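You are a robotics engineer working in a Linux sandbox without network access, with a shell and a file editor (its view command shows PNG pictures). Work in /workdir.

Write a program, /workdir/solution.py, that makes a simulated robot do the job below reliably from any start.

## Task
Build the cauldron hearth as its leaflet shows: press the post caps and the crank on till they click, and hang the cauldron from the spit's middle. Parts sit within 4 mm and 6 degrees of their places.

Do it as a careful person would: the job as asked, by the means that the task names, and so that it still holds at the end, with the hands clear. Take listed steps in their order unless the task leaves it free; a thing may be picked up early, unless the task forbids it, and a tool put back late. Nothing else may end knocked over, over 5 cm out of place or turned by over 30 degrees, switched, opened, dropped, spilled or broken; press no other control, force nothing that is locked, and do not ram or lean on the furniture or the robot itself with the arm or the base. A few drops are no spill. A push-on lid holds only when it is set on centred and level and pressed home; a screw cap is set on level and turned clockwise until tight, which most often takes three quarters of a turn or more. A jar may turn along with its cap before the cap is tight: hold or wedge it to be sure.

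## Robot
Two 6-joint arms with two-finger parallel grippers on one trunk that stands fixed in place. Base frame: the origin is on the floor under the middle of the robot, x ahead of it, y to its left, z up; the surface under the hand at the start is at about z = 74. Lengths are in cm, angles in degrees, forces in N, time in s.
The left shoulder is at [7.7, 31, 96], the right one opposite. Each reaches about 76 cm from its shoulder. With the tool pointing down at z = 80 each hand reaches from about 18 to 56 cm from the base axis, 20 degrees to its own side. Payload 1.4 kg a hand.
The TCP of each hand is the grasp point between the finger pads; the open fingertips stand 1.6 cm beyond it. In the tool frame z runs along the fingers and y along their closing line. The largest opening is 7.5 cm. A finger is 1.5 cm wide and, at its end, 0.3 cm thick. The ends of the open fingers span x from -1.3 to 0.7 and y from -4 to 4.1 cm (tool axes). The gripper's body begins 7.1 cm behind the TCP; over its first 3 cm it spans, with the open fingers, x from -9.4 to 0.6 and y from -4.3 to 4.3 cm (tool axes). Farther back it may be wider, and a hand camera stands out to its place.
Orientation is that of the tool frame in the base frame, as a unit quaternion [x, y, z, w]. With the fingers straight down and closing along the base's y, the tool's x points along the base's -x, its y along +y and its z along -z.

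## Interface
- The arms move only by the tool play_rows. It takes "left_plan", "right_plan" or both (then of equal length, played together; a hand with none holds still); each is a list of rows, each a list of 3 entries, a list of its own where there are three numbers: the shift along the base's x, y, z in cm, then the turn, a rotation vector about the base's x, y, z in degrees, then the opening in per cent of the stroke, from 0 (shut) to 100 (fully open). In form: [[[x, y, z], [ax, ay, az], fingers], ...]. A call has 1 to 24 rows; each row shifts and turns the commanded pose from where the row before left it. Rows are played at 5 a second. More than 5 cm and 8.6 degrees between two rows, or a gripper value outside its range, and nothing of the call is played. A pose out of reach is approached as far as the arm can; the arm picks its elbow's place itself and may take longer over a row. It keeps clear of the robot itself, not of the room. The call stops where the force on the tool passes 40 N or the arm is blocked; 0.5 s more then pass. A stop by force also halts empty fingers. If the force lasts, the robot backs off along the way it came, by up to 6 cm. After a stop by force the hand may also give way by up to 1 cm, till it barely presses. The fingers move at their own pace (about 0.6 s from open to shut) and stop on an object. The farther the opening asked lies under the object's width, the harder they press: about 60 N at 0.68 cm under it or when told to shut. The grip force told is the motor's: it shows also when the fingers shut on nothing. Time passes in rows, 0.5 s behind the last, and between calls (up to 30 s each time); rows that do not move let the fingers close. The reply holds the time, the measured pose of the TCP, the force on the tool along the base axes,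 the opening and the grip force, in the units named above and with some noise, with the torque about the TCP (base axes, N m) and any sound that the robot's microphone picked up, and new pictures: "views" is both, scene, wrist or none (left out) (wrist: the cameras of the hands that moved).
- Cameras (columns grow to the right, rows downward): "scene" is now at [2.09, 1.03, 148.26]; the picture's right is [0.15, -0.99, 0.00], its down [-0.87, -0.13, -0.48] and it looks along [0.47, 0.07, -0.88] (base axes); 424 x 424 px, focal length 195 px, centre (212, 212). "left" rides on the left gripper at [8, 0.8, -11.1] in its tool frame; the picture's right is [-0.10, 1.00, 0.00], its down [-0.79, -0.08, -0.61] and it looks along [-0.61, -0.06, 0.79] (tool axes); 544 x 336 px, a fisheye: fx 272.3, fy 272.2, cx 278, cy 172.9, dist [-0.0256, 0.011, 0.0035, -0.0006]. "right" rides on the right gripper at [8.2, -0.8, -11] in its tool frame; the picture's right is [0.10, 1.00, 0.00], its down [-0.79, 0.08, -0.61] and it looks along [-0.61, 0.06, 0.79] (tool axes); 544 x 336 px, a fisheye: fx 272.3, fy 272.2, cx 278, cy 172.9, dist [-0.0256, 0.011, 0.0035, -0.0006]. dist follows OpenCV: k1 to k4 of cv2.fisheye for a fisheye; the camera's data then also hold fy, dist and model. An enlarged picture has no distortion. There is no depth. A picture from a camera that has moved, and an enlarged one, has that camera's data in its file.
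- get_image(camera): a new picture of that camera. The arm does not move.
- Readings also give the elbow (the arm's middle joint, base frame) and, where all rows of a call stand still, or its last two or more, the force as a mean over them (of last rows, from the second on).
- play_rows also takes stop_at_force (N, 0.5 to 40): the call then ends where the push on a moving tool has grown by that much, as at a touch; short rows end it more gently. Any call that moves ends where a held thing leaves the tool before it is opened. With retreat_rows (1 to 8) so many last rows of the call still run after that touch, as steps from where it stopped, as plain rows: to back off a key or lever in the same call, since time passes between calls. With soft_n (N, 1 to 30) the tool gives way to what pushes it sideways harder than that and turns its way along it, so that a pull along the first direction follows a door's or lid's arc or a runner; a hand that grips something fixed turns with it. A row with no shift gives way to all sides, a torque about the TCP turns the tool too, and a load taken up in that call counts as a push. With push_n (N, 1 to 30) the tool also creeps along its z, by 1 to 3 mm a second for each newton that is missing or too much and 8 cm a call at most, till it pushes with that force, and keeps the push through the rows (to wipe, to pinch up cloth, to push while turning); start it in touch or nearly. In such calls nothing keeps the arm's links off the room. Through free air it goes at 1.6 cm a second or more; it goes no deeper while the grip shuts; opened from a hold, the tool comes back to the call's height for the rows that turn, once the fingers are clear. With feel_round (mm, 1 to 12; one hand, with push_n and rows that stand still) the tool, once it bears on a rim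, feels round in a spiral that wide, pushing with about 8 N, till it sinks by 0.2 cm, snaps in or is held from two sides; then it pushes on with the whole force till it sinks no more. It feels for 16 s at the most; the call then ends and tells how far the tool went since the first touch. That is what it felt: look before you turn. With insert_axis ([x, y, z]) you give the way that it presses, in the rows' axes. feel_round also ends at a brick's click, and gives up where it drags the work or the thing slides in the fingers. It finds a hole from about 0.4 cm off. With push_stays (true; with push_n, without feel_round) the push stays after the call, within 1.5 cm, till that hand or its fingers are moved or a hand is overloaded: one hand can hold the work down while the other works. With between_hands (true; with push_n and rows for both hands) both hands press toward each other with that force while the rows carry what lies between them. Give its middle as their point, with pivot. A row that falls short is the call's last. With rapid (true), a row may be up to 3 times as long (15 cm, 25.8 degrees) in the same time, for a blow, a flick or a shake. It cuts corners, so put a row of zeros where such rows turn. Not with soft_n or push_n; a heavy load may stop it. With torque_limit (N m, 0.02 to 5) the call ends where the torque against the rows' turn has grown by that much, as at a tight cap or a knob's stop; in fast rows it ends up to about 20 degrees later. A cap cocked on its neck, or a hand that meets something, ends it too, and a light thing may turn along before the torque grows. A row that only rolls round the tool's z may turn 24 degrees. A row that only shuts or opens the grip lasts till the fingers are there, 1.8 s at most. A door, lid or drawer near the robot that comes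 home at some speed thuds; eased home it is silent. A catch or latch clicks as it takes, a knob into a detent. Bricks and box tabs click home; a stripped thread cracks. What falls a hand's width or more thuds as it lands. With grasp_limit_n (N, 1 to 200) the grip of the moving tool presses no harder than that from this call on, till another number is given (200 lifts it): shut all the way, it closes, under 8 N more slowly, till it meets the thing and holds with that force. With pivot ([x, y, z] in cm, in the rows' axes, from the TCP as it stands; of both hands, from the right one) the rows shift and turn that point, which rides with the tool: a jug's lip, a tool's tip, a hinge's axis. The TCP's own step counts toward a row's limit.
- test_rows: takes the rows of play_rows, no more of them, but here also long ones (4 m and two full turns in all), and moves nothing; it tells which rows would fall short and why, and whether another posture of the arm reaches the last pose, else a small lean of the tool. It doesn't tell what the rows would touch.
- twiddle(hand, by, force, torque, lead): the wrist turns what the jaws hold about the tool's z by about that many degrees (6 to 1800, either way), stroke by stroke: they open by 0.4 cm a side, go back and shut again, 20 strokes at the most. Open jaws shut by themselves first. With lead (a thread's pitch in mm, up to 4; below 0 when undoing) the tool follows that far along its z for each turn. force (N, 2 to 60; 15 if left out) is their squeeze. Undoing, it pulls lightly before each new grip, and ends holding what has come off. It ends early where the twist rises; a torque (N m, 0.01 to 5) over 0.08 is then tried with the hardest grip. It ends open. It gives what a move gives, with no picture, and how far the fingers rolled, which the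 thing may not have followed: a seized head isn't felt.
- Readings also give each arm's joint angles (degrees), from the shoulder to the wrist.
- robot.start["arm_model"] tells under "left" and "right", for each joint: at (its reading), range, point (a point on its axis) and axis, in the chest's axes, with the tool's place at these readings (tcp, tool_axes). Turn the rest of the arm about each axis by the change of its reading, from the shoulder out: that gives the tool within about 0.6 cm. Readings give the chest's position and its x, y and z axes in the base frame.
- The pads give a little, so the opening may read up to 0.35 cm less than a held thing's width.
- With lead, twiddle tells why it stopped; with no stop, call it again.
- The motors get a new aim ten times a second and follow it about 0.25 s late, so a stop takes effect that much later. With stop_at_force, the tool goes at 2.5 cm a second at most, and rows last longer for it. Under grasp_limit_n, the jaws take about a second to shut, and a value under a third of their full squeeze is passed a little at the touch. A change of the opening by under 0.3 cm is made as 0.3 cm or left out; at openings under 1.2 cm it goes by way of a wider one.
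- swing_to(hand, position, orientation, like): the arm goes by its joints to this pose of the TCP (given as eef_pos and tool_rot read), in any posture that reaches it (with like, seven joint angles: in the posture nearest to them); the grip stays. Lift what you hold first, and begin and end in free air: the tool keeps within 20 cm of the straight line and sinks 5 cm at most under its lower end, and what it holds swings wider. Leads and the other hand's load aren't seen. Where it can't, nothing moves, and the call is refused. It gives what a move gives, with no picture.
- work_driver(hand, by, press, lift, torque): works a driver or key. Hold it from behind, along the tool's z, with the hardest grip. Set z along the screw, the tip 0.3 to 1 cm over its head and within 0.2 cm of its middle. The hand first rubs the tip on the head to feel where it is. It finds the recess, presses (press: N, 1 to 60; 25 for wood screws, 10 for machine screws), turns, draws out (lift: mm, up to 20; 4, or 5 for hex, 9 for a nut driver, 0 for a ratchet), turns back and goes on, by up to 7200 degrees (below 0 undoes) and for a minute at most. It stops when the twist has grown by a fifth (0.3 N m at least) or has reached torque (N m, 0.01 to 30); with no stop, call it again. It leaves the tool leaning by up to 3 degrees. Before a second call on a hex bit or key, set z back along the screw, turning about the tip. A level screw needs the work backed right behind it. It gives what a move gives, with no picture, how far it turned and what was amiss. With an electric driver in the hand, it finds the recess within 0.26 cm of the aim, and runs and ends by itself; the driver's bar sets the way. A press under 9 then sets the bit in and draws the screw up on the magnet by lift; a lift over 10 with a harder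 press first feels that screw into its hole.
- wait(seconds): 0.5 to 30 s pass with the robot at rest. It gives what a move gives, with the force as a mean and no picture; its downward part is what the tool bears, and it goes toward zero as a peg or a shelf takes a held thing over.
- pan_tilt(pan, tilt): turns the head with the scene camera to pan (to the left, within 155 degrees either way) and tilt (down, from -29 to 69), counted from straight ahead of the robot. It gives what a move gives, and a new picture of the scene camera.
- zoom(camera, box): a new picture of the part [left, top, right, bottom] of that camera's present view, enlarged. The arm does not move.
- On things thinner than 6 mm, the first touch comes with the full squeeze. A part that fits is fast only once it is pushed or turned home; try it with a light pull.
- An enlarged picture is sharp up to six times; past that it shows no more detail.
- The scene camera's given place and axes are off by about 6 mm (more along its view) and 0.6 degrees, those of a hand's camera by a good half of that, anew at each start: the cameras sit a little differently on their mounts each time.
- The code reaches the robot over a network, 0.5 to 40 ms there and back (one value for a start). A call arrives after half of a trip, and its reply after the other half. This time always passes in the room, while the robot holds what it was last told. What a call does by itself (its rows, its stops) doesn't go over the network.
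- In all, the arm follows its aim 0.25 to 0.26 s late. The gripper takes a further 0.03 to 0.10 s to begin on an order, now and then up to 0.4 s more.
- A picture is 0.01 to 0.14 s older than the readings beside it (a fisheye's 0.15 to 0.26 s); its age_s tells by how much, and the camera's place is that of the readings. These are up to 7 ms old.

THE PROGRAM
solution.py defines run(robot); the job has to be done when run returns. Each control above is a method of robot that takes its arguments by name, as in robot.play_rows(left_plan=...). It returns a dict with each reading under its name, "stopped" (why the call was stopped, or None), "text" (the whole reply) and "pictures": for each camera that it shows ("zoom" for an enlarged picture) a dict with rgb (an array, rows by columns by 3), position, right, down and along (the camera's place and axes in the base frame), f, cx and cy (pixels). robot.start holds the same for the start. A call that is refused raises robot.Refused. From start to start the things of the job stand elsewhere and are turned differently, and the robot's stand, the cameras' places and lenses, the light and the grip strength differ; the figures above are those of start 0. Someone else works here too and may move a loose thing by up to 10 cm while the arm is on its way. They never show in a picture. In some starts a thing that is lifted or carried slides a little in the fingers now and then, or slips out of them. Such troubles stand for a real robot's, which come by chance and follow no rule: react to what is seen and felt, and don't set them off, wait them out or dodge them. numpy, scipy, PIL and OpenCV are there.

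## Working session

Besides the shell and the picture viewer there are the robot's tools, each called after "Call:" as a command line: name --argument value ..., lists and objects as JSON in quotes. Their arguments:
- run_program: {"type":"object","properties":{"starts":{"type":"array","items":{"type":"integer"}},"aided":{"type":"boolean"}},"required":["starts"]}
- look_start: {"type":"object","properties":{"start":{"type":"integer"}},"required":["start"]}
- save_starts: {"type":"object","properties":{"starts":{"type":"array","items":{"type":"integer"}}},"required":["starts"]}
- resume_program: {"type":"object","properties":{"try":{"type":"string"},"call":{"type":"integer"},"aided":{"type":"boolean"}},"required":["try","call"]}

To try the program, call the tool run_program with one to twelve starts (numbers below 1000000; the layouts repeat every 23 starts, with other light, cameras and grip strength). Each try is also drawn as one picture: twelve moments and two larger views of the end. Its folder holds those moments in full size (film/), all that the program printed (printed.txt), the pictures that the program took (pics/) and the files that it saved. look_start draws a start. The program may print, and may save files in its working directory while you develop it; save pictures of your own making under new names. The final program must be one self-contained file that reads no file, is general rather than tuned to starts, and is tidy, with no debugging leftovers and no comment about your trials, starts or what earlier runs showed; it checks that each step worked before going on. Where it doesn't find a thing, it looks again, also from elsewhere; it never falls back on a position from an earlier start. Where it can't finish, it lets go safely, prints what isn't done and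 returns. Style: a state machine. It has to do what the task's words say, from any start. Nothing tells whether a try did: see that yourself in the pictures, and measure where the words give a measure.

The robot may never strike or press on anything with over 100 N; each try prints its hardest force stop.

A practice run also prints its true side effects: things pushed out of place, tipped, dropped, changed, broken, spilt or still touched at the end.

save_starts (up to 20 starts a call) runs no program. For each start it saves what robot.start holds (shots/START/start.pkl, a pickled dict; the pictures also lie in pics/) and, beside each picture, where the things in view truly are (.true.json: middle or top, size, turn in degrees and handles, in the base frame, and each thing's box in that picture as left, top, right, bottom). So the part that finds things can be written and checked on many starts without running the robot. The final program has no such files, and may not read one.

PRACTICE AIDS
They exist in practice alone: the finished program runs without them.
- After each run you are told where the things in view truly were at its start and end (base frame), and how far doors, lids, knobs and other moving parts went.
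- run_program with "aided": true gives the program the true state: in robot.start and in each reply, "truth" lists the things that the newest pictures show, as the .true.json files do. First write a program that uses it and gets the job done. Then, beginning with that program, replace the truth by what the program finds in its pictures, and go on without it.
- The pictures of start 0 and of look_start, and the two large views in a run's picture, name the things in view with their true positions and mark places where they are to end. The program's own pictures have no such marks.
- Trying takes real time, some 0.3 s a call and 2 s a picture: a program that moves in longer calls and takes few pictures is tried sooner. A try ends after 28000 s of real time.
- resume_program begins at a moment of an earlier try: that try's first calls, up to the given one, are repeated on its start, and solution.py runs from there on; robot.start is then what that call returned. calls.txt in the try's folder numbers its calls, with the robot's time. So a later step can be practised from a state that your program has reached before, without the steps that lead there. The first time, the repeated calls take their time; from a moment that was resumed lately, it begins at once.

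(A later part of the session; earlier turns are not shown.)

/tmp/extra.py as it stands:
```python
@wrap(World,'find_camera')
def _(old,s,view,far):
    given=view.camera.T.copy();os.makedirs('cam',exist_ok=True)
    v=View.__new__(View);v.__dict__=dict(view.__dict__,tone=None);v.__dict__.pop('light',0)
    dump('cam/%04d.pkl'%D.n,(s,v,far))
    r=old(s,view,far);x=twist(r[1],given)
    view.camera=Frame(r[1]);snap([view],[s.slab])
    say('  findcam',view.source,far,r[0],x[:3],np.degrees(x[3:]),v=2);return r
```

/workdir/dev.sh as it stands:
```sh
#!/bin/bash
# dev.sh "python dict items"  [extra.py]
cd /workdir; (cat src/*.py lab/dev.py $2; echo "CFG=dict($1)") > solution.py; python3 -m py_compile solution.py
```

View /workdir/runs/053_start187/film.png

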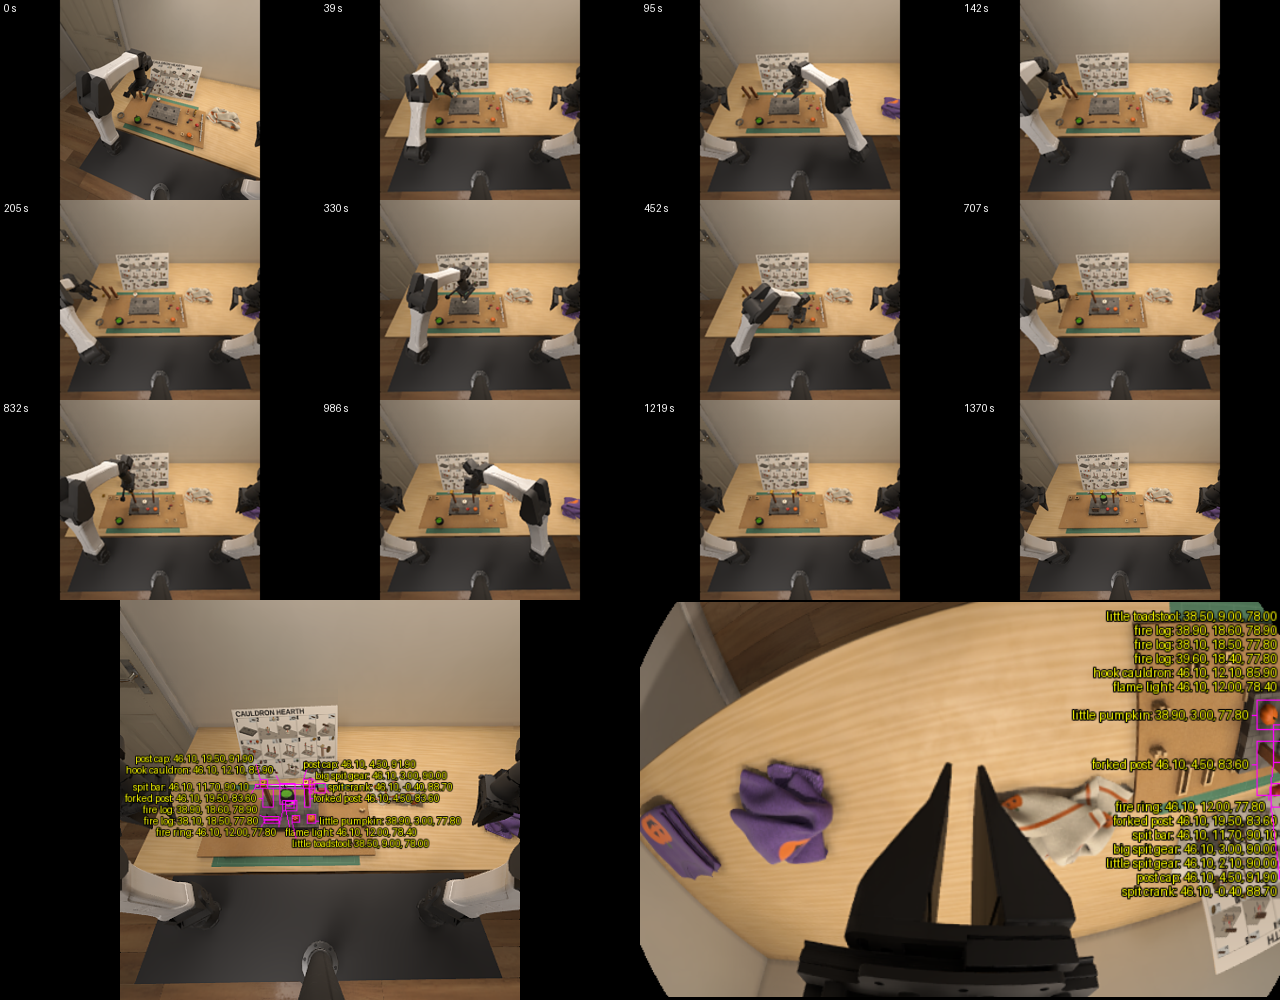

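Call:
run_program --starts '[191,192,193,194,195,196,197,198,199,200,201,205]'

```text
start 191: the program ran to its end; ended at 1320 s after 773 calls; force stops 0; side effects: none; picture: runs/055_start191/film.png
truly, at the start (base frame, cm): flame light middle [35.6, 22.6, 76.8], turned -166.0 degrees; fire ring middle [37.7, 45.0, 74.7], turned 137.0 degrees; forked post middle [51.1, 32.0, 83.0], turned -90.0 degrees; forked post middle [51.1, 26.2, 83.0], turned 0.0 degrees; spit bar middle [39.8, -28.0, 76.5], turned -90.0 degrees; big spit gear middle [50.3, -21.9, 77.4], turned 180.0 degrees; little spit gear middle [50.3, -16.4, 76.6], turned 180.0 degrees; hook cauldron middle [50.3, 20.0, 79.9], turned -70.0 degrees; fire log middle [29.5, 11.5, 75.6], turned 178.0 degrees; fire log middle [29.5, 2.0, 75.6], turned 178.0 degrees; fire log middle [29.5, -7.5, 75.6], turned 178.0 degrees; little pumpkin middle [24.5, -4.6, 76.3], turned 178.0 degrees; little toadstool middle [34.5, -16.6, 77.4], turned -143.0 degrees; post cap middle [56.4, 34.4, 75.5], turned 12.0 degrees; post cap middle [30.6, 21.6, 76.0], turned -85.0 degrees; spit crank middle [42.2, -19.0, 75.7], turned 0.0 degrees
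truly, at the end (base frame, cm): flame light middle [46.1, 2.0, 78.4], turned -146.0 degrees; fire ring middle [46.1, 2.1, 77.8], turned 15.0 degrees; forked post middle [46.1, -5.5, 83.6], turned -90.0 degrees; forked post middle [46.1, 9.5, 83.6], turned -90.0 degrees; spit bar middle [46.1, 1.7, 90.1], turned 0.0 degrees; big spit gear middle [46.2, -7.0, 90.0], turned -180.0 degrees; little spit gear middle [46.1, -7.8, 90.0], turned -180.0 degrees; hook cauldron middle [46.1, 2.0, 85.9], turned -90.0 degrees; fire log middle [39.6, 8.5, 77.8], turned 1.0 degrees; fire log middle [38.2, 8.6, 77.8], turned 9.0 degrees; fire log middle [38.9, 8.6, 78.9], turned 1.0 degrees; little pumpkin middle [38.9, -7.0, 77.8], turned -143.0 degrees; little toadstool middle [38.5, -1.0, 78.0], turned -74.0 degrees; post cap middle [46.1, -5.5, 91.9], turned 91.0 degrees; post cap middle [46.1, 9.5, 91.9], turned -91.0 degrees; spit crank middle [46.1, -10.3, 88.7], turned 179.0 degrees
the hearth is built

start 192: the program ran to its end; ended at 1342 s after 762 calls; force stops 0; side effects: none; picture: runs/055_start192/film.png
truly, at the start (base frame, cm): flame light middle [25.6, 20.8, 76.8], turned 81.0 degrees; fire ring middle [38.8, 28.7, 75.6], turned 14.0 degrees; forked post middle [51.1, 27.0, 83.0], turned -90.0 degrees; forked post middle [51.1, 21.2, 83.0], turned 0.0 degrees; spit bar middle [39.8, -33.0, 76.5], turned -90.0 degrees; big spit gear middle [50.3, -26.9, 77.4], turned 180.0 degrees; little spit gear middle [50.3, -21.4, 76.6], turned 180.0 degrees; hook cauldron middle [50.3, 15.0, 79.9], turned -70.0 degrees; fire log middle [29.5, 6.5, 75.6], turned 179.0 degrees; fire log middle [29.5, -3.0, 75.6], turned 179.0 degrees;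 fire log middle [29.5, -12.5, 75.6], turned 179.0 degrees; little pumpkin middle [21.3, -22.0, 75.9], turned 48.0 degrees; little toadstool middle [29.0, -28.9, 77.4], turned -4.0 degrees; post cap middle [36.0, 36.0, 75.1], turned -84.0 degrees; post cap middle [33.5, 12.8, 76.0], turned 24.0 degrees; spit crank middle [42.2, -24.0, 75.7], turned 0.0 degrees
truly, at the end (base frame, cm): flame light middle [46.0, -3.0, 78.4], turned 150.0 degrees; fire ring middle [46.0, -3.1, 77.8], turned 45.0 degrees; forked post middle [46.1, -10.5, 83.6], turned -90.0 degrees; forked post middle [46.1, 4.5, 83.6], turned -90.0 degrees; spit bar middle [46.1, -3.3, 90.1], turned 0.0 degrees; big spit gear middle [46.0, -12.0, 90.0], turned 180.0 degrees; little spit gear middle [46.0, -12.8, 90.0], turned 180.0 degrees; hook cauldron middle [46.1, -3.0, 85.9], turned -90.0 degrees; fire log middle [39.6, 3.5, 77.8], turned 50.0 degrees; fire log middle [38.1, 3.4, 77.8], turned 0.0 degrees; fire log middle [38.9, 3.5, 78.9], turned 0.0 degrees; little pumpkin middle [38.9, -12.0, 77.8], turned -173.0 degrees; little toadstool middle [38.5, -6.0, 78.0], turned -49.0 degrees; post cap middle [46.1, -10.5, 91.9], turned -90.0 degrees; post cap middle [46.1, 4.5, 91.9], turned 90.0 degrees; spit crank middle [46.0, -15.4, 88.7], turned 5.0 degrees
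the hearth is built

start 193: the program ran to its end; ended at 1649 s after 974 calls; force stops 0; side effects: none; picture: runs/055_start193/film.png
truly, at the start (base frame, cm): flame light middle [47.2, 33.2, 76.8], turned 78.0 degrees; fire ring middle [62.2, 45.6, 74.7], turned 112.0 degrees; forked post middle [56.1, 37.0, 83.0], turned -90.0 degrees; forked post middle [56.1, 31.2, 83.0], turned 0.0 degrees; spit bar middle [44.8, -23.0, 76.5], turned -90.0 degrees; big spit gear middle [55.3, -16.9, 77.4], turned 180.0 degrees; little spit gear middle [55.3, -11.4, 76.6], turned 180.0 degrees; hook cauldron middle [48.7, 24.6, 79.9], turned 124.0 degrees; fire log middle [34.5, 16.5, 75.6], turned 177.0 degrees; fire log middle [34.5, 7.0, 75.6], turned 177.0 degrees; fire log middle [34.5, -2.5, 75.6], turned 177.0 degrees; little pumpkin middle [31.9, -10.5, 77.2], turned -113.0 degrees; little toadstool middle [32.6, -16.4, 77.4], turned 162.0 degrees; post cap middle [30.9, 36.9, 76.0], turned 126.0 degrees; post cap middle [38.6, 22.7, 76.0], turned 89.0 degrees; spit crank middle [47.2, -14.0, 75.7], turned 0.0 degrees
truly, at the end (base frame, cm): flame light middle [51.1, 7.0, 78.4], turned 42.0 degrees; fire ring middle [51.2, 6.9, 77.8], turned 60.0 degrees; forked post middle [51.1, -0.4, 83.6], turned -90.0 degrees; forked post middle [51.1, 14.5, 83.6], turned -90.0 degrees; spit bar middle [51.1, 6.7, 90.1], turned 0.0 degrees; big spit gear middle [51.1, -2.0, 90.0], turned 180.0 degrees; little spit gear middle [51.1, -2.8, 90.0], turned 180.0 degrees; hook cauldron middle [51.1, 7.1, 85.9], turned -90.0 degrees; fire log middle [43.1, 13.5, 77.8], turned 0.0 degrees; fire log middle [44.6, 13.5, 77.8], turned 1.0 degrees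; fire log middle [43.9, 13.5, 78.9], turned 1.0 degrees; little pumpkin middle [43.9, -2.0, 77.8], turned -128.0 degrees; little toadstool middle [43.5, 4.0, 78.0], turned 121.0 degrees; post cap middle [51.1, -0.5, 91.9], turned 90.0 degrees; post cap middle [51.1, 14.5, 91.9], turned 89.0 degrees; spit crank middle [51.1, -5.3, 88.7], turned 179.0 degrees
setback: the crank has come awry
setback: the crank has come awry
the hearth is built

start 194: the program ran to its end; ended at 1337 s after 774 calls; force stops 0; side effects: none; picture: runs/055_start194/film.png
truly, at the start (base frame, cm): flame light middle [42.2, 20.7, 76.8], turned -131.0 degrees; fire ring middle [39.5, 32.3, 75.2], turned -85.0 degrees; forked post middle [51.1, 27.0, 83.0], turned -90.0 degrees; forked post middle [51.1, 21.2, 83.0], turned 0.0 degrees; spit bar middle [39.8, -33.0, 76.5], turned -90.0 degrees; big spit gear middle [50.3, -26.9, 77.4], turned 180.0 degrees; little spit gear middle [50.3, -21.4, 76.6], turned 180.0 degrees; hook cauldron middle [50.3, 15.0, 79.9], turned -70.0 degrees; fire log middle [29.5, 6.5, 75.6], turned 178.0 degrees; fire log middle [29.5, -3.0, 75.6], turned 177.0 degrees; fire log middle [29.5, -12.5, 75.6], turned 177.0 degrees; little pumpkin middle [33.0, -25.9, 77.2], turned 114.0 degrees; little toadstool middle [54.1, -32.1, 77.4], turned 161.0 degrees; post cap middle [31.0, 40.1, 75.1], turned 113.0 degrees; post cap middle [56.0, 7.2, 75.8], turned -107.0 degrees; spit crank middle [42.2, -24.0, 75.7], turned 0.0 degrees
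truly, at the end (base frame, cm): flame light middle [46.1, -3.0, 78.4], turned -156.0 degrees; fire ring middle [46.1, -3.0, 77.8], turned 150.0 degrees; forked post middle [46.1, -10.5, 83.6], turned -90.0 degrees; forked post middle [46.1, 4.5, 83.6], turned -90.0 degrees; spit bar middle [46.1, -3.3, 90.1], turned 0.0 degrees; big spit gear middle [46.1, -12.0, 90.0], turned 180.0 degrees; little spit gear middle [46.1, -12.9, 90.0], turned 180.0 degrees; hook cauldron middle [46.1, -3.0, 85.9], turned -90.0 degrees; fire log middle [39.6, 3.5, 77.8], turned 115.0 degrees; fire log middle [38.1, 3.5, 77.8], turned 0.0 degrees; fire log middle [38.9, 3.6, 78.9], turned 178.0 degrees; little pumpkin middle [38.9, -12.0, 77.8], turned 97.0 degrees; little toadstool middle [38.5, -6.0, 78.0], turned -153.0 degrees; post cap middle [46.1, -10.5, 91.9], turned 91.0 degrees; post cap middle [46.1, 4.5, 91.9], turned -90.0 degrees; spit crank middle [46.1, -15.3, 88.7], turned 177.0 degrees
the hearth is built

start 195: the program ran to its end; ended at 1389 s after 834 calls; force stops 0; side effects: none; picture: runs/055_start195/film.png
truly, at the start (base frame, cm): flame light middle [33.3, 22.0, 76.8], turned -86.0 degrees; fire ring middle [52.9, 36.2, 74.7], turned -129.0 degrees; forked post middle [56.1, 27.0, 83.0], turned -90.0 degrees; forked post middle [56.1, 21.2, 83.0], turned 0.0 degrees; spit bar middle [44.8, -33.0, 76.5], turned -90.0 degrees; big spit gear middle [55.3, -26.9, 77.4], turned 180.0 degrees; little spit gear middle [55.3, -21.4, 76.6], turned 180.0 degrees; hook cauldron middle [55.3, 15.0, 79.9], turned -70.0 degrees; fire log middle [34.5, 6.5, 75.6], turned 177.0 degrees; fire log middle [34.5, -3.0, 75.6], turned 177.0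 degrees; fire log middle [34.5, -12.5, 75.6], turned 177.0 degrees; little pumpkin middle [40.3, -20.9, 77.2], turned 127.0 degrees; little toadstool middle [27.8, -30.4, 75.0], turned 158.0 degrees; post cap middle [61.8, 28.7, 75.6], turned -105.0 degrees; post cap middle [38.4, 14.6, 76.0], turned 7.0 degrees; spit crank middle [47.2, -24.0, 75.7], turned 0.0 degrees
truly, at the end (base frame, cm): flame light middle [51.1, -3.0, 78.4], turned -31.0 degrees; fire ring middle [51.1, -3.0, 77.8], turned 164.0 degrees; forked post middle [51.1, -10.5, 83.6], turned -90.0 degrees; forked post middle [51.1, 4.6, 83.6], turned -90.0 degrees; spit bar middle [51.1, -3.3, 90.1], turned 135.0 degrees; big spit gear middle [51.1, -12.0, 90.0], turned -180.0 degrees; little spit gear middle [51.1, -12.9, 90.0], turned -180.0 degrees; hook cauldron middle [51.1, -2.7, 85.9], turned -90.0 degrees; fire log middle [44.6, 3.5, 77.8], turned 114.0 degrees; fire log middle [43.1, 3.5, 77.8], turned 0.0 degrees; fire log middle [43.9, 3.4, 78.9], turned 177.0 degrees; little pumpkin middle [43.9, -12.0, 77.8], turned 141.0 degrees; little toadstool middle [43.5, -6.0, 78.0], turned -135.0 degrees; post cap middle [51.1, -10.5, 91.9], turned -90.0 degrees; post cap middle [51.1, 4.7, 91.9], turned 89.0 degrees; spit crank middle [51.1, -15.4, 88.7], turned 4.0 degrees
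setback: stopped in row 5 (left hand): the arm was blocked; the commanded pose is now the measured one
setback: the cap hasn't clicked
the hearth is built

start 196: the program ran to its end; ended at 1291 s after 758 calls; force stops 0; side effects: none; picture: runs/055_start196/film.png
truly, at the start (base frame, cm): flame light middle [38.1, 24.1, 76.8], turned 6.0 degrees; fire ring middle [36.9, 44.5, 74.7], turned 144.0 degrees; forked post middle [51.1, 32.0, 83.0], turned -90.0 degrees; forked post middle [51.1, 26.2, 83.0], turned 0.0 degrees; spit bar middle [39.8, -28.0, 76.5], turned -90.0 degrees; big spit gear middle [50.3, -21.9, 77.4], turned 180.0 degrees; little spit gear middle [50.3, -16.4, 76.6], turned 180.0 degrees; hook cauldron middle [50.3, 20.0, 79.9], turned -70.0 degrees; fire log middle [29.5, 11.5, 75.6], turned 177.0 degrees; fire log middle [29.5, 2.0, 75.6], turned 177.0 degrees; fire log middle [29.5, -7.5, 75.6], turned 177.0 degrees; little pumpkin middle [32.7, -15.5, 77.2], turned -94.0 degrees; little toadstool middle [34.4, -21.6, 77.4], turned -176.0 degrees; post cap middle [57.8, 37.0, 75.1], turned 82.0 degrees; post cap middle [56.2, 12.3, 75.7], turned -133.0 degrees; spit crank middle [42.2, -19.0, 75.7], turned 0.0 degrees
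truly, at the end (base frame, cm): flame light middle [46.0, 2.0, 78.4], turned 10.0 degrees; fire ring middle [46.0, 2.0, 77.8], turned 15.0 degrees; forked post middle [46.1, -5.5, 83.6], turned -90.0 degrees; forked post middle [46.1, 9.5, 83.6], turned -90.0 degrees; spit bar middle [46.1, 1.7, 90.1], turned 0.0 degrees; big spit gear middle [46.1, -7.0, 90.0], turned 180.0 degrees; little spit gear middle [46.1, -7.8, 90.0], turned 180.0 degrees; hook cauldron middle [46.2, 2.1, 85.9], turned -90.0 degrees; fire log middle [39.6, 8.4, 77.8], turned 18.0 degrees; fire log middle [38.2, 8.6, 77.8], turned 7.0 degrees; fire log middle [38.9, 8.6, 78.9], turned 0.0 degrees; little pumpkin middle [38.9, -7.0, 77.8], turned -83.0 degrees; little toadstool middle [38.5, -1.0, 78.0], turned -90.0 degrees; post cap middle [46.1, -5.5, 91.9], turned 89.0 degrees; post cap middle [46.1, 9.5, 91.9], turned -90.0 degrees; spit crank middle [46.1, -10.3, 88.7], turned 175.0 degrees
the hearth is built

start 197: the program ran to its end; ended at 1573 s after 926 calls; force stops 0; side effects: none; picture: runs/055_start197/film.png
truly, at the start (base frame, cm): flame light middle [41.6, 29.0, 76.8], turned 128.0 degrees; fire ring middle [49.3, 54.2, 74.7], turned -13.0 degrees; forked post middle [61.1, 42.0, 83.0], turned -90.0 degrees; forked post middle [61.1, 36.2, 83.0], turned 0.0 degrees; spit bar middle [49.8, -18.0, 76.5], turned -90.0 degrees; big spit gear middle [60.3, -11.9, 77.4], turned 180.0 degrees; hook cauldron middle [55.4, 31.3, 79.9], turned -13.0 degrees; fire log middle [39.5, 21.5, 75.6], turned 177.0 degrees; fire log middle [39.5, 12.0, 75.6], turned 177.0 degrees; fire log middle [39.5, 2.5, 75.6], turned 177.0 degrees; little pumpkin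 middle [42.9, -13.7, 77.2], turned -171.0 degrees; little toadstool middle [34.6, 8.7, 76.5], turned 151.0 degrees; post cap middle [34.1, 42.4, 75.6], turned 89.0 degrees; post cap middle [64.8, 38.6, 76.0], turned -178.0 degrees; spit crank middle [52.2, -9.0, 75.7], turned 0.0 degrees; cauldron hearth board middle [50.3, 12.0, 75.4], turned -90.0 degrees
truly, at the end (base frame, cm): flame light middle [56.1, 12.0, 78.4], turned 138.0 degrees; fire ring middle [56.1, 11.9, 77.8], turned -75.0 degrees; forked post middle [56.1, 4.5, 83.6], turned -90.0 degrees; forked post middle [56.1, 19.5, 83.6], turned -90.0 degrees; spit bar middle [56.1, 11.7, 90.1], turned 0.0 degrees; big spit gear middle [56.2, 2.8, 90.0], turned -180.0 degrees; little spit gear middle [56.2, 2.0, 90.0], turned -180.0 degrees; hook cauldron middle [56.1, 12.1, 85.9], turned -90.0 degrees; fire log middle [49.6, 18.4, 77.8], turned 0.0 degrees; fire log middle [48.1, 18.5, 77.8], turned 0.0 degrees; fire log middle [48.9, 18.5, 78.9], turned 145.0 degrees; little pumpkin middle [48.9, 3.0, 77.8], turned 143.0 degrees; little toadstool middle [48.5, 9.0, 78.0], turned 160.0 degrees; post cap middle [56.1, 4.5, 91.9], turned 91.0 degrees; post cap middle [56.1, 19.6, 91.9], turned -91.0 degrees; spit crank middle [56.2, -0.4, 88.7], turned 6.0 degrees
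the hearth is built

start 198: the program ran to its end; ended at 1516 s after 909 calls; force stops 0; side effects: none; picture: runs/055_start198/film.png
truly, at the start (base frame, cm): flame light middle [45.1, 22.8, 76.8], turned 126.0 degrees; fire ring middle [41.2, 47.2, 74.7], turned 80.0 degrees; forked post middle [61.1, 37.0, 83.0], turned -90.0 degrees; forked post middle [61.1, 31.2, 83.0], turned 0.0 degrees; spit bar middle [49.8, -23.0, 76.5], turned -90.0 degrees; big spit gear middle [60.3, -16.9, 77.4], turned 180.0 degrees; little spit gear middle [60.3, -11.4, 76.6], turned 180.0 degrees; hook cauldron middle [60.3, 25.0, 79.9], turned -70.0 degrees; fire log middle [39.5, 16.5, 75.6], turned 177.0 degrees; fire log middle [39.5, 7.0, 75.6], turned 177.0 degrees; fire log middle [39.5, -2.5, 75.6], turned 177.0 degrees; little pumpkin middle [51.1, -8.6, 77.2], turned 166.0 degrees; little toadstool middle [45.7, -14.9, 77.4], turned -115.0 degrees; post cap middle [65.8, 45.9, 75.1], turned 27.0 degrees; post cap middle [45.7, 31.3, 76.0], turned 29.0 degrees; spit crank middle [52.2, -14.0, 75.7], turned 0.0 degrees
truly, at the end (base frame, cm): flame light middle [56.0, 7.0, 78.4], turned 125.0 degrees; fire ring middle [56.1, 7.0, 77.8], turned -45.0 degrees; forked post middle [56.0, -0.4, 83.6], turned -90.0 degrees; forked post middle [56.0, 14.6, 83.6], turned -90.0 degrees; spit bar middle [56.1, 6.8, 90.1], turned 0.0 degrees; big spit gear middle [56.1, -1.9, 90.0], turned -180.0 degrees; little spit gear middle [56.1, -2.7, 90.0], turned 0.0 degrees; hook cauldron middle [56.1, 7.0, 85.9], turned -90.0 degrees; fire log middle [49.6, 13.5, 77.8], turned -180.0 degrees; fire log middle [48.1, 13.7, 77.8], turned 147.0 degrees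; fire log middle [48.9, 13.7, 78.9], turned 0.0 degrees; little pumpkin middle [48.8, -1.9, 77.8], turned 157.0 degrees; little toadstool middle [48.5, 4.1, 78.0], turned -108.0 degrees; post cap middle [56.1, -0.4, 91.9], turned 91.0 degrees; post cap middle [56.0, 14.6, 91.9], turned 91.0 degrees; spit crank middle [56.1, -5.3, 88.7], turned 179.0 degrees
setback: the log isn't where it was
the hearth is built

start 199: the program ran to its end; ended at 1688 s after 1004 calls; force stops 0; side effects: none; picture: runs/055_start199/film.png
truly, at the start (base frame, cm): flame light middle [39.2, 29.9, 76.8], turned -166.0 degrees; fire ring middle [44.4, 43.0, 75.6], turned 83.0 degrees; forked post middle [61.1, 42.0, 83.0], turned -90.0 degrees; forked post middle [61.1, 36.2, 83.0], turned 0.0 degrees; spit bar middle [49.8, -18.0, 76.5], turned -90.0 degrees; big spit gear middle [60.3, -11.9, 77.4], turned 180.0 degrees; little spit gear middle [60.3, -6.4, 76.6], turned 180.0 degrees; hook cauldron middle [55.1, 29.7, 79.9], turned 43.0 degrees; fire log middle [39.5, 21.5, 75.6], turned 178.0 degrees; fire log middle [39.5, 12.0, 75.6], turned 178.0 degrees; fire log middle [39.5, 2.5, 75.6], turned 178.0 degrees; little pumpkin middle [44.0, -6.5, 77.2], turned -123.0 degrees; little toadstool middle [37.8, -11.5, 77.4], turned -177.0 degrees; post cap middle [61.1, 48.1, 74.8], turned -102.0 degrees; post cap middle [44.4, 29.5, 76.0], turned -108.0 degrees; spit crank middle [52.2, -9.0, 75.7], turned 0.0 degrees
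truly, at the end (base frame, cm): flame light middle [56.1, 12.1, 78.4], turned 173.0 degrees; fire ring middle [56.1, 12.2, 77.8], turned 92.0 degrees; forked post middle [56.1, 4.6, 83.6], turned -90.0 degrees; forked post middle [56.0, 19.6, 83.6], turned -91.0 degrees; spit bar middle [56.1, 11.7, 90.1], turned 0.0 degrees; big spit gear middle [56.1, 3.0, 90.0], turned -180.0 degrees; little spit gear middle [56.2, 2.2, 90.0], turned 0.0 degrees; hook cauldron middle [56.1, 12.1, 85.9], turned -90.0 degrees; fire log middle [49.6, 18.5, 77.8], turned 45.0 degrees; fire log middle [48.1, 18.4, 77.8], turned -1.0 degrees; fire log middle [48.9, 18.5, 78.9], turned 0.0 degrees; little pumpkin middle [48.9, 3.0, 77.8], turned -113.0 degrees; little toadstool middle [48.5, 9.0, 78.0], turned -160.0 degrees; post cap middle [56.1, 4.5, 91.9], turned -90.0 degrees; post cap middle [56.0, 19.6, 91.9], turned -90.0 degrees; spit crank middle [56.1, -0.3, 88.7], turned 176.0 degrees
setback: the cap hasn't clicked
setback: the cap hasn't clicked
setback: the cap hasn't clicked
the hearth is built

start 200: the program ran to its end; ended at 1392 s after 821 calls; force stops 0; side effects: none; picture: runs/055_start200/film.png
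truly, at the start (base frame, cm): flame light middle [38.3, 15.6, 76.8], turned 180.0 degrees; fire ring middle [46.2, 36.6, 74.7], turned 179.0 degrees; forked post middle [56.1, 27.0, 83.0], turned -90.0 degrees; forked post middle [56.1, 21.2, 83.0], turned 0.0 degrees; spit bar middle [44.8, -33.0, 76.5], turned -90.0 degrees; big spit gear middle [55.3, -26.9, 77.4], turned 180.0 degrees; little spit gear middle [55.3, -21.4, 76.6], turned 180.0 degrees; hook cauldron middle [41.6, 21.5, 79.9], turned 92.0 degrees; fire log middle [34.5, 6.5, 75.6], turned 177.0 degrees; fire log middle [34.5, -3.0, 75.6], turned 177.0 degrees; fire log middle [34.5, -12.5, 75.6], turned 177.0 degrees; little pumpkin middle [41.3, -22.4, 77.2], turned 66.0 degrees; little toadstool middle [38.1, -28.5, 77.4], turned -10.0 degrees; post cap middle [32.7, 34.5, 75.1], turned -2.0 degrees; post cap middle [58.9, -3.2, 76.0], turned -25.0 degrees; spit crank middle [47.2, -24.0, 75.7], turned 0.0 degrees
truly, at the end (base frame, cm): flame light middle [51.0, -3.0, 78.4], turned 176.0 degrees; fire ring middle [51.0, -2.9, 77.8], turned -135.0 degrees; forked post middle [51.1, -10.5, 83.6], turned -90.0 degrees; forked post middle [51.1, 4.5, 83.6], turned -90.0 degrees; spit bar middle [51.0, -3.3, 90.1], turned 0.0 degrees; big spit gear middle [51.0, -12.0, 90.0], turned 180.0 degrees; little spit gear middle [51.0, -12.8, 90.0], turned 180.0 degrees; hook cauldron middle [51.0, -2.9, 85.9], turned -90.0 degrees; fire log middle [44.6, 3.5, 77.8], turned 32.0 degrees; fire log middle [43.2, 3.6, 77.8], turned 6.0 degrees; fire log middle [43.9, 3.5, 78.9], turned 84.0 degrees; little pumpkin middle [43.9, -12.0, 77.8], turned 83.0 degrees; little toadstool middle [43.5, -5.9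, 78.0], turned 57.0 degrees; post cap middle [51.1, -10.5, 91.9], turned -90.0 degrees; post cap middle [51.1, 4.5, 91.9], turned 90.0 degrees; spit crank middle [51.0, -15.3, 88.7], turned 3.0 degrees
the hearth is built

start 201: the program ran to its end; ended at 1507 s after 881 calls; force stops 0; side effects: none; picture: runs/055_start201/film.png
truly, at the start (base frame, cm): flame light middle [54.6, 2.7, 76.8], turned -29.0 degrees; fire ring middle [43.4, 27.4, 75.2], turned 138.0 degrees; forked post middle [51.1, 22.0, 83.0], turned -90.0 degrees; forked post middle [51.1, 16.2, 83.0], turned 0.0 degrees; spit bar middle [39.8, -38.0, 76.5], turned -90.0 degrees; big spit gear middle [50.3, -31.9, 77.4], turned 180.0 degrees; little spit gear middle [50.3, -26.4, 76.6], turned 180.0 degrees; hook cauldron middle [50.3, 10.0, 79.9], turned -70.0 degrees; fire log middle [29.5, 1.5, 75.6], turned 178.0 degrees; fire log middle [29.5, -8.0, 75.6], turned 178.0 degrees; fire log middle [29.5, -17.5, 75.6], turned 178.0 degrees; little pumpkin middle [24.7, -20.9, 76.3], turned -64.0 degrees; little toadstool middle [35.0, -26.6, 77.4], turned -22.0 degrees; post cap middle [54.0, 29.6, 75.1], turned 70.0 degrees; post cap middle [24.5, 3.6, 75.8], turned -131.0 degrees; spit crank middle [42.2, -29.0, 75.7], turned 0.0 degrees
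truly, at the end (base frame, cm): flame light middle [46.0, -8.0, 78.4], turned -41.0 degrees; fire ring middle [46.0, -8.0, 77.8], turned 179.0 degrees; forked post middle [46.1, -15.5, 83.6], turned -90.0 degrees; forked post middle [46.1, -0.5, 83.6], turned -90.0 degrees; spit bar middle [46.1, -8.3, 90.1], turned 121.0 degrees; big spit gear middle [46.2, -17.0, 90.0], turned -180.0 degrees; little spit gear middle [46.2, -17.8, 90.0], turned -180.0 degrees; hook cauldron middle [46.2, -7.9, 85.9], turned -90.0 degrees; fire log middle [39.6, -1.5, 77.8], turned 32.0 degrees; fire log middle [38.2, -1.5, 77.8], turned 5.0 degrees; fire log middle [38.9, -1.5, 78.9], turned 86.0 degrees; little pumpkin middle [38.9, -17.0, 77.8], turned -157.0 degrees; little toadstool middle [38.5, -11.0, 78.0], turned -46.0 degrees; post cap middle [46.1, -0.5, 91.9], turned 88.0 degrees; post cap middle [46.1, -15.5, 91.9], turned -91.0 degrees; spit crank middle [46.1, -20.3, 88.7], turned 178.0 degrees
setback: the cap isn't where it was
setback: the cap isn't where it was
setback: the cap has slipped from the fingers
the hearth is built

start 205: the program ran to its end; ended at 1352 s after 775 calls; force stops 0; side effects: none; picture: runs/055_start205/film.png
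truly, at the start (base frame, cm): flame light middle [36.8, 21.5, 76.8], turned -175.0 degrees; fire ring middle [37.1, 36.5, 74.7], turned -124.0 degrees; forked post middle [46.1, 27.0, 83.0], turned -90.0 degrees; forked post middle [46.1, 21.2, 83.0], turned 0.0 degrees; spit bar middle [34.8, -33.0, 76.5], turned -90.0 degrees; big spit gear middle [45.3, -26.9, 77.4], turned 180.0 degrees; little spit gear middle [45.3, -21.4, 76.6], turned 180.0 degrees; hook cauldron middle [36.1, 13.5, 79.9], turned -179.0 degrees; fire log middle [24.5, 6.5, 75.6], turned 177.0 degrees; fire log middle [24.5, -3.0, 75.6], turned 176.0 degrees; fire log middle [24.5, -12.5, 75.6], turned 176.0 degrees; little pumpkin middle [29.8, -26.9, 77.2], turned 44.0 degrees; little toadstool middle [51.2, -33.5, 76.5], turned 131.0 degrees; post cap middle [21.4, 37.7, 75.1], turned -47.0 degrees; post cap middle [22.7, 14.5, 76.0], turned -117.0 degrees; spit crank middle [37.2, -24.0, 75.7], turned 0.0 degrees
truly, at the end (base frame, cm): flame light middle [41.1, -3.0, 78.4], turned -162.0 degrees; fire ring middle [41.2, -3.1, 77.8], turned -105.0 degrees; forked post middle [41.1, -10.5, 83.6], turned -90.0 degrees; forked post middle [41.1, 4.5, 83.6], turned -90.0 degrees; spit bar middle [41.1, -3.5, 90.1], turned 0.0 degrees; big spit gear middle [41.1, -12.2, 90.0], turned -180.0 degrees; little spit gear middle [41.1, -13.1, 90.0], turned 180.0 degrees; hook cauldron middle [41.1, -3.0, 85.9], turned -90.0 degrees; fire log middle [34.6, 3.4, 77.8], turned 0.0 degrees; fire log middle [33.2, 3.5, 77.8], turned 0.0 degrees; fire log middle [33.9, 3.6, 78.9], turned 111.0 degrees; little pumpkin middle [33.9, -12.0, 77.8], turned -6.0 degrees; little toadstool middle [33.5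, -6.0, 78.0], turned -179.0 degrees; post cap middle [41.1, -10.5, 91.9], turned -89.0 degrees; post cap middle [41.1, 4.6, 91.9], turned -91.0 degrees; spit crank middle [41.1, -15.5, 88.7], turned 178.0 degrees
the hearth is built
```

```bash
cd /workdir; grep -n "def strength" -B1 -A12 src/40_kinematics.py; grep -n "HARDEST_PUSH\|^GIVE\|^DRAG" src/*.py; grep -n "class CapSeat" -A22 src/65_seats.py; sed -n 1,72p src/65_seats.py; grep -n '"cap"' src/30_kit.py src/55_grips.py src/65_seats.py | cut -c1-200; ./dev.sh "v=0,only=(7,8,9,10,11),stop=('plumb',)"
```

```text
49-
50:    def strength(self, q, point, way):
51-        """The force with which the hand can bear along a way before its command leads too far."""
52-        lead = GIVE * self.torques(q, point, way)
53-        cm = np.linalg.norm((self.forward(q + lead) - self.forward(q))[..., :3, 3], axis=-1)
54-        return np.minimum(LONGEST_LEAD[0] / cm, LONGEST_LEAD[1] / np.abs(lead).max(-1))
55-
56-    def inverse(self, T):
57-        """Joint angles for a pose or a stack of poses; not a number where well out of reach."""
58-        R = T[..., :3, :3]
59-        w = T[..., :3, 3] + R @ WRIST - self.foot
60-        swing = np.arctan2(w[..., 1], w[..., 0])
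61-        c, s = np.cos(swing)[..., None], np.sin(swing)[..., None]
62-        M = R @ DOWN
src/40_kinematics.py:12:DRAG = np.array([0.12, 0.3, 0.06, 0.08, 0.14, 0.12])
src/40_kinematics.py:13:GIVE = np.degrees(1 / np.array([80, 80, 80, 11, 11, 10]))
src/65_seats.py:3:FIRM_PUSH, HARDEST_PUSH = 17, 28
src/80_job.py:366:        force, most = 2, min(arm.chain.strength(arm.q, seat.T[:3, 3], seat.way) * 0.85 ** self.tries, HARDEST_PUSH)
# ---------------------------------------------------------------- where the parts belong

FIRM_PUSH, HARDEST_PUSH = 17, 28


class Seat:
    """A part's place in the model.

    The part comes in along way (in its own axes). Its tip meets the opening when it has depth left to go;
    it is carried there from stand_off short of its place and pushed in with push newtons. turns are the
    angles about its own z at which it may be put on, each with its drawback. lows are the sides that may
    lead when it has to enter leaning. The seat yields by give before it resists. play is how far the part can
    shift (cm) and turn (degrees) in its place."""

    def __init__(self, kind, base, local, depth, stand_off, way=-EZ, tip=(0, 0, 0), push=3.0, clicks=False,
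                 turns=((0, 0.0),), lows=(), give=0.0, play=((0.1, 0.1, 0.03), (0.5, 0.5, 1))):
        self.kind, self.base, self.local, self.part = kind, base, local, None
        self.turns, self.turn, self.lows = turns, 0, np.reshape(lows, (-1, 3))
        self.depth, self.stand_off, self.push, self.clicks = depth, stand_off, push, clicks
        self.entry = depth - min(0.45, 0.55 * depth)
        self.local_way, self.tip = np.array(way, float), np.array(tip, float)
        self.give, self.play, self.clicked = give, play, False
        self.setbacks = self.presses = self.adjustments = 0
        self.earlier = []

    @property
    def bases(self):
        """The parts that it rests on."""
        return [self.base.part] if isinstance(self.base, Seat) else []

    @property
    def T(self):
        if not isinstance(self.base, Seat):
            return self.base.T @ self.local
        nominal = self.base.T
        return (self.base.kind.nearest(self.base.part.T, nominal) if self.base.part else nominal) @ self.turned()

    def yet_to_come(self):
        """The parts that aren't on yet but will be by this seat's turn."""
        return [Frame(seat.T, shape=seat.kind.shape) for seat in self.earlier if not seat.part]

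    def turned(self):
        return self.local @ pose(turn(EZ, self.turn))

    @property
    def way(self):
        return self.T[:3, :3] @ self.local_way

    def short(self, distance):
        return shift(-distance * self.way) @ self.T

    def course(self):
        """The part's poses from its place outward."""
        return [self.short(d) for d in (0, self.depth, self.stand_off)]

    def watch(self):
        T = self.course()[-2]
        return carry(T, self.tip), self.way, T

    def miss(self, part):
        """How far (cm) a part's tip lies short of its place and beside it, and by how many degrees it is turned."""
        T = self.kind.nearest(part.T, self.T)
        off = carry(self.T, self.tip) - carry(T, self.tip)
        return off @ self.way, np.linalg.norm(np.cross(off, self.way)), gap(T, self.T)[1]

    def has_entered(self, part, slack=0.0):
        short, beside, _ = self.miss(part)
        return short < self.entry + slack and beside < 0.35 and abs(part.T[:3, 2] @ self.T[:3, 2]) > 0.98

    def holds(self, part, slack=0.3):
        short, beside, turned = self.miss(part)
        return np.hypot(max(short, 0), beside) < slack and turned < 17 * slack
src/30_kit.py:212:        Kind("cap", cap_shape(), "brass", half_turns,
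src/65_seats.py:259:             *[Seat(kinds["cap"], post, shift(0, 0, POST_LENGTH - CAP_DEPTH), CAP_DEPTH, 3.5, clicks=True)
```

Call:
run_program --starts '[199,179,186]' --aided true

```text
start 199: the program ran to its end; ended at 177 s after 82 calls; force stops 0; side effects: none; picture: runs/056_start199/film.png
truly, at the start (base frame, cm): flame light middle [39.2, 29.9, 76.8], turned -166.0 degrees; fire ring middle [44.4, 43.0, 75.6], turned 83.0 degrees; forked post middle [61.1, 42.0, 83.0], turned -90.0 degrees; forked post middle [61.1, 36.2, 83.0], turned 0.0 degrees; spit bar middle [49.8, -18.0, 76.5], turned -90.0 degrees; big spit gear middle [60.3, -11.9, 77.4], turned 180.0 degrees; little spit gear middle [60.3, -6.4, 76.6], turned 180.0 degrees; hook cauldron middle [55.1, 29.7, 79.9], turned 43.0 degrees; fire log middle [39.5, 21.5, 75.6], turned 178.0 degrees; fire log middle [39.5, 12.0, 75.6], turned 178.0 degrees; fire log middle [39.5, 2.5, 75.6], turned 178.0 degrees; little pumpkin middle [44.0, -6.5, 77.2], turned -123.0 degrees; little toadstool middle [37.8, -11.5, 77.4], turned -177.0 degrees; post cap middle [61.1, 48.1, 74.8], turned -102.0 degrees; post cap middle [44.4, 29.5, 76.0], turned -108.0 degrees; spit crank middle [52.2, -9.0, 75.7], turned 0.0 degrees
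truly, at the end (base frame, cm): flame light middle [39.2, 29.9, 76.8], turned -166.0 degrees; fire ring middle [44.4, 43.0, 75.6], turned 83.0 degrees; forked post middle [61.1, 42.0, 83.0], turned -90.0 degrees; forked post middle [61.1, 36.2, 83.0], turned 0.0 degrees; spit bar middle [49.8, -18.0, 76.5], turned -90.0 degrees; big spit gear middle [60.3, -11.9, 77.4], turned 180.0 degrees; little spit gear middle [60.3, -6.4, 76.6], turned 180.0 degrees; hook cauldron middle [55.1, 29.7, 79.9], turned 43.0 degrees; fire log middle [39.5, 21.5, 75.6], turned 178.0 degrees; fire log middle [39.5, 12.0, 75.6], turned 178.0 degrees; fire log middle [39.5, 2.5, 75.6], turned 178.0 degrees; little pumpkin middle [44.0, -6.5, 77.2], turned -123.0 degrees; little toadstool middle [37.8, -11.5, 77.4], turned -177.0 degrees; post cap middle [61.1, 48.1, 74.8], turned -102.0 degrees; post cap middle [44.4, 29.5, 76.0], turned -108.0 degrees; spit crank middle [52.2, -9.0, 75.7], turned 0.0 degrees
82 Traceback (most recent call last): File "solution.py", line 3280, in run try: job.run(traced(state)) ~~~~~~~^^^^^^^^^^^^^^^ File "solution.py", line 2594, in run state = state() File "solution.py", line 3269, in f nxt=state() File "solution.py", line 2643, in look_ahead self.clearing = plan_rescue(self.arms, self.seats) ~~~~~~~~~~~^^^^^^^^^^^^^^^^^^^^^^^ File "solution.py", line 2370, in plan_rescue built = next(seat for seat in seats if seat.kind is part.kind and not seat.part).yet_to_come() ~~~~^^^^^^^^^^^^^^^^^^^^^^^^^^^^^^^^^^^^^^^^^^^^^^^^^^^^^^^^^^^^^^^^^^^^ StopIteration

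start 179: the program ran to its end; ended at 193 s after 96 calls; force stops 0; side effects: none; picture: runs/056_start179/film.png
truly, at the start (base frame, cm): flame light middle [33.8, 5.8, 76.4], turned -156.0 degrees; fire ring middle [51.4, 46.3, 74.7], turned 102.0 degrees; forked post middle [61.1, 37.0, 83.0], turned -90.0 degrees; forked post middle [61.1, 31.2, 83.0], turned 0.0 degrees; spit bar middle [49.8, -23.0, 76.5], turned -90.0 degrees; big spit gear middle [60.3, -16.9, 77.4], turned 180.0 degrees; little spit gear middle [60.3, -11.4, 76.6], turned 180.0 degrees; hook cauldron middle [60.3, 25.0, 79.9], turned -70.0 degrees; fire log middle [39.5, 16.5, 75.6], turned 178.0 degrees; fire log middle [39.5, 7.0, 75.6], turned 178.0 degrees; fire log middle [39.5, -2.5, 75.6], turned 178.0 degrees; little pumpkin middle [34.4, 0.1, 76.3], turned 1.0 degrees; little toadstool middle [34.5, -16.8, 76.5], turned -96.0 degrees; post cap middle [39.0, 38.3, 76.0], turned -168.0 degrees; post cap middle [53.0, 28.0, 76.0], turned 121.0 degrees; spit crank middle [52.2, -14.0, 75.7], turned 0.0 degrees
truly, at the end (base frame, cm): flame light middle [33.8, 5.8, 76.4], turned -156.0 degrees; fire ring middle [51.4, 46.3, 74.7], turned 102.0 degrees; forked post middle [61.1, 37.0, 83.0], turned -90.0 degrees; forked post middle [61.1, 31.2, 83.0], turned 0.0 degrees; spit bar middle [49.8, -23.0, 76.5], turned -90.0 degrees; big spit gear middle [60.3, -16.9, 77.4], turned 180.0 degrees; little spit gear middle [60.3, -11.4, 76.6], turned 180.0 degrees; hook cauldron middle [60.3, 25.0, 79.9], turned -70.0 degrees; fire log middle [39.5, 16.5, 75.6], turned 178.0 degrees; fire log middle [39.5, 7.0, 75.6], turned 178.0 degrees; fire log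 middle [39.5, -2.5, 75.6], turned 178.0 degrees; little pumpkin middle [34.4, 0.1, 76.3], turned 1.0 degrees; little toadstool middle [34.5, -16.8, 76.5], turned -96.0 degrees; post cap middle [39.0, 38.3, 76.0], turned -168.0 degrees; post cap middle [50.1, 32.3, 76.0], turned 130.0 degrees; spit crank middle [52.2, -14.0, 75.7], turned 0.0 degrees
96 Traceback (most recent call last): File "solution.py", line 3280, in run try: job.run(traced(state)) ~~~~~~~^^^^^^^^^^^^^^^ File "solution.py", line 2594, in run state = state() File "solution.py", line 3269, in f nxt=state() File "solution.py", line 2643, in look_ahead self.clearing = plan_rescue(self.arms, self.seats) ~~~~~~~~~~~^^^^^^^^^^^^^^^^^^^^^^^ File "solution.py", line 2370, in plan_rescue built = next(seat for seat in seats if seat.kind is part.kind and not seat.part).yet_to_come() ~~~~^^^^^^^^^^^^^^^^^^^^^^^^^^^^^^^^^^^^^^^^^^^^^^^^^^^^^^^^^^^^^^^^^^^^ StopIteration

start 186: the program ran to its end; ended at 172 s after 81 calls; force stops 0; side effects: none; picture: runs/056_start186/film.png
truly, at the start (base frame, cm): flame light middle [33.4, 23.5, 76.8], turned 179.0 degrees; fire ring middle [63.9, 41.0, 74.7], turned 42.0 degrees; forked post middle [56.1, 37.0, 83.0], turned -90.0 degrees; forked post middle [56.1, 31.2, 83.0], turned 0.0 degrees; spit bar middle [44.8, -23.0, 76.5], turned -90.0 degrees; big spit gear middle [55.3, -16.9, 77.4], turned 180.0 degrees; little spit gear middle [55.3, -11.4, 76.6], turned 180.0 degrees; hook cauldron middle [40.3, 26.7, 79.9], turned 78.0 degrees; fire log middle [34.5, 16.5, 75.6], turned 176.0 degrees; fire log middle [34.5, 7.0, 75.6], turned 176.0 degrees; fire log middle [34.5, -2.5, 75.6], turned 176.0 degrees; little pumpkin middle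 [32.8, -10.6, 77.2], turned -132.0 degrees; little toadstool middle [40.8, -17.8, 77.4], turned 93.0 degrees; post cap middle [42.0, 35.8, 76.0], turned 6.0 degrees; post cap middle [27.2, 29.5, 74.8], turned 171.0 degrees; spit crank middle [47.2, -14.0, 75.7], turned 0.0 degrees
truly, at the end (base frame, cm): flame light middle [33.4, 23.5, 76.8], turned 179.0 degrees; fire ring middle [63.9, 41.0, 74.7], turned 42.0 degrees; forked post middle [56.1, 37.0, 83.0], turned -90.0 degrees; forked post middle [56.1, 31.2, 83.0], turned 0.0 degrees; spit bar middle [44.8, -23.0, 76.5], turned -90.0 degrees; big spit gear middle [55.3, -16.9, 77.4], turned 180.0 degrees; little spit gear middle [55.3, -11.4, 76.6], turned 180.0 degrees; hook cauldron middle [40.3, 26.7, 79.9], turned 78.0 degrees; fire log middle [34.5, 16.5, 75.6], turned 176.0 degrees; fire log middle [34.5, 7.0, 75.6], turned 176.0 degrees; fire log middle [34.5, -2.5, 75.6], turned 176.0 degrees; little pumpkin middle [32.8, -10.6, 77.2], turned -132.0 degrees; little toadstool middle [40.8, -17.8, 77.4], turned 93.0 degrees; post cap middle [42.0, 35.8, 76.0], turned 6.0 degrees; post cap middle [27.2, 29.5, 74.8], turned 171.0 degrees; spit crank middle [47.2, -14.0, 75.7], turned 0.0 degrees
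81 Traceback (most recent call last): File "solution.py", line 3280, in run try: job.run(traced(state)) ~~~~~~~^^^^^^^^^^^^^^^ File "solution.py", line 2594, in run state = state() File "solution.py", line 3269, in f nxt=state() File "solution.py", line 2643, in look_ahead self.clearing = plan_rescue(self.arms, self.seats) ~~~~~~~~~~~^^^^^^^^^^^^^^^^^^^^^^^ File "solution.py", line 2370, in plan_rescue built = next(seat for seat in seats if seat.kind is part.kind and not seat.part).yet_to_come() ~~~~^^^^^^^^^^^^^^^^^^^^^^^^^^^^^^^^^^^^^^^^^^^^^^^^^^^^^^^^^^^^^^^^^^^^ StopIteration
```

```bash
cd /workdir && rm -rf runs/056_*/{see,loc,ck,dbg}; ./dev.sh "v=0,stop=('steady',)"
```

```text
(no output)
```

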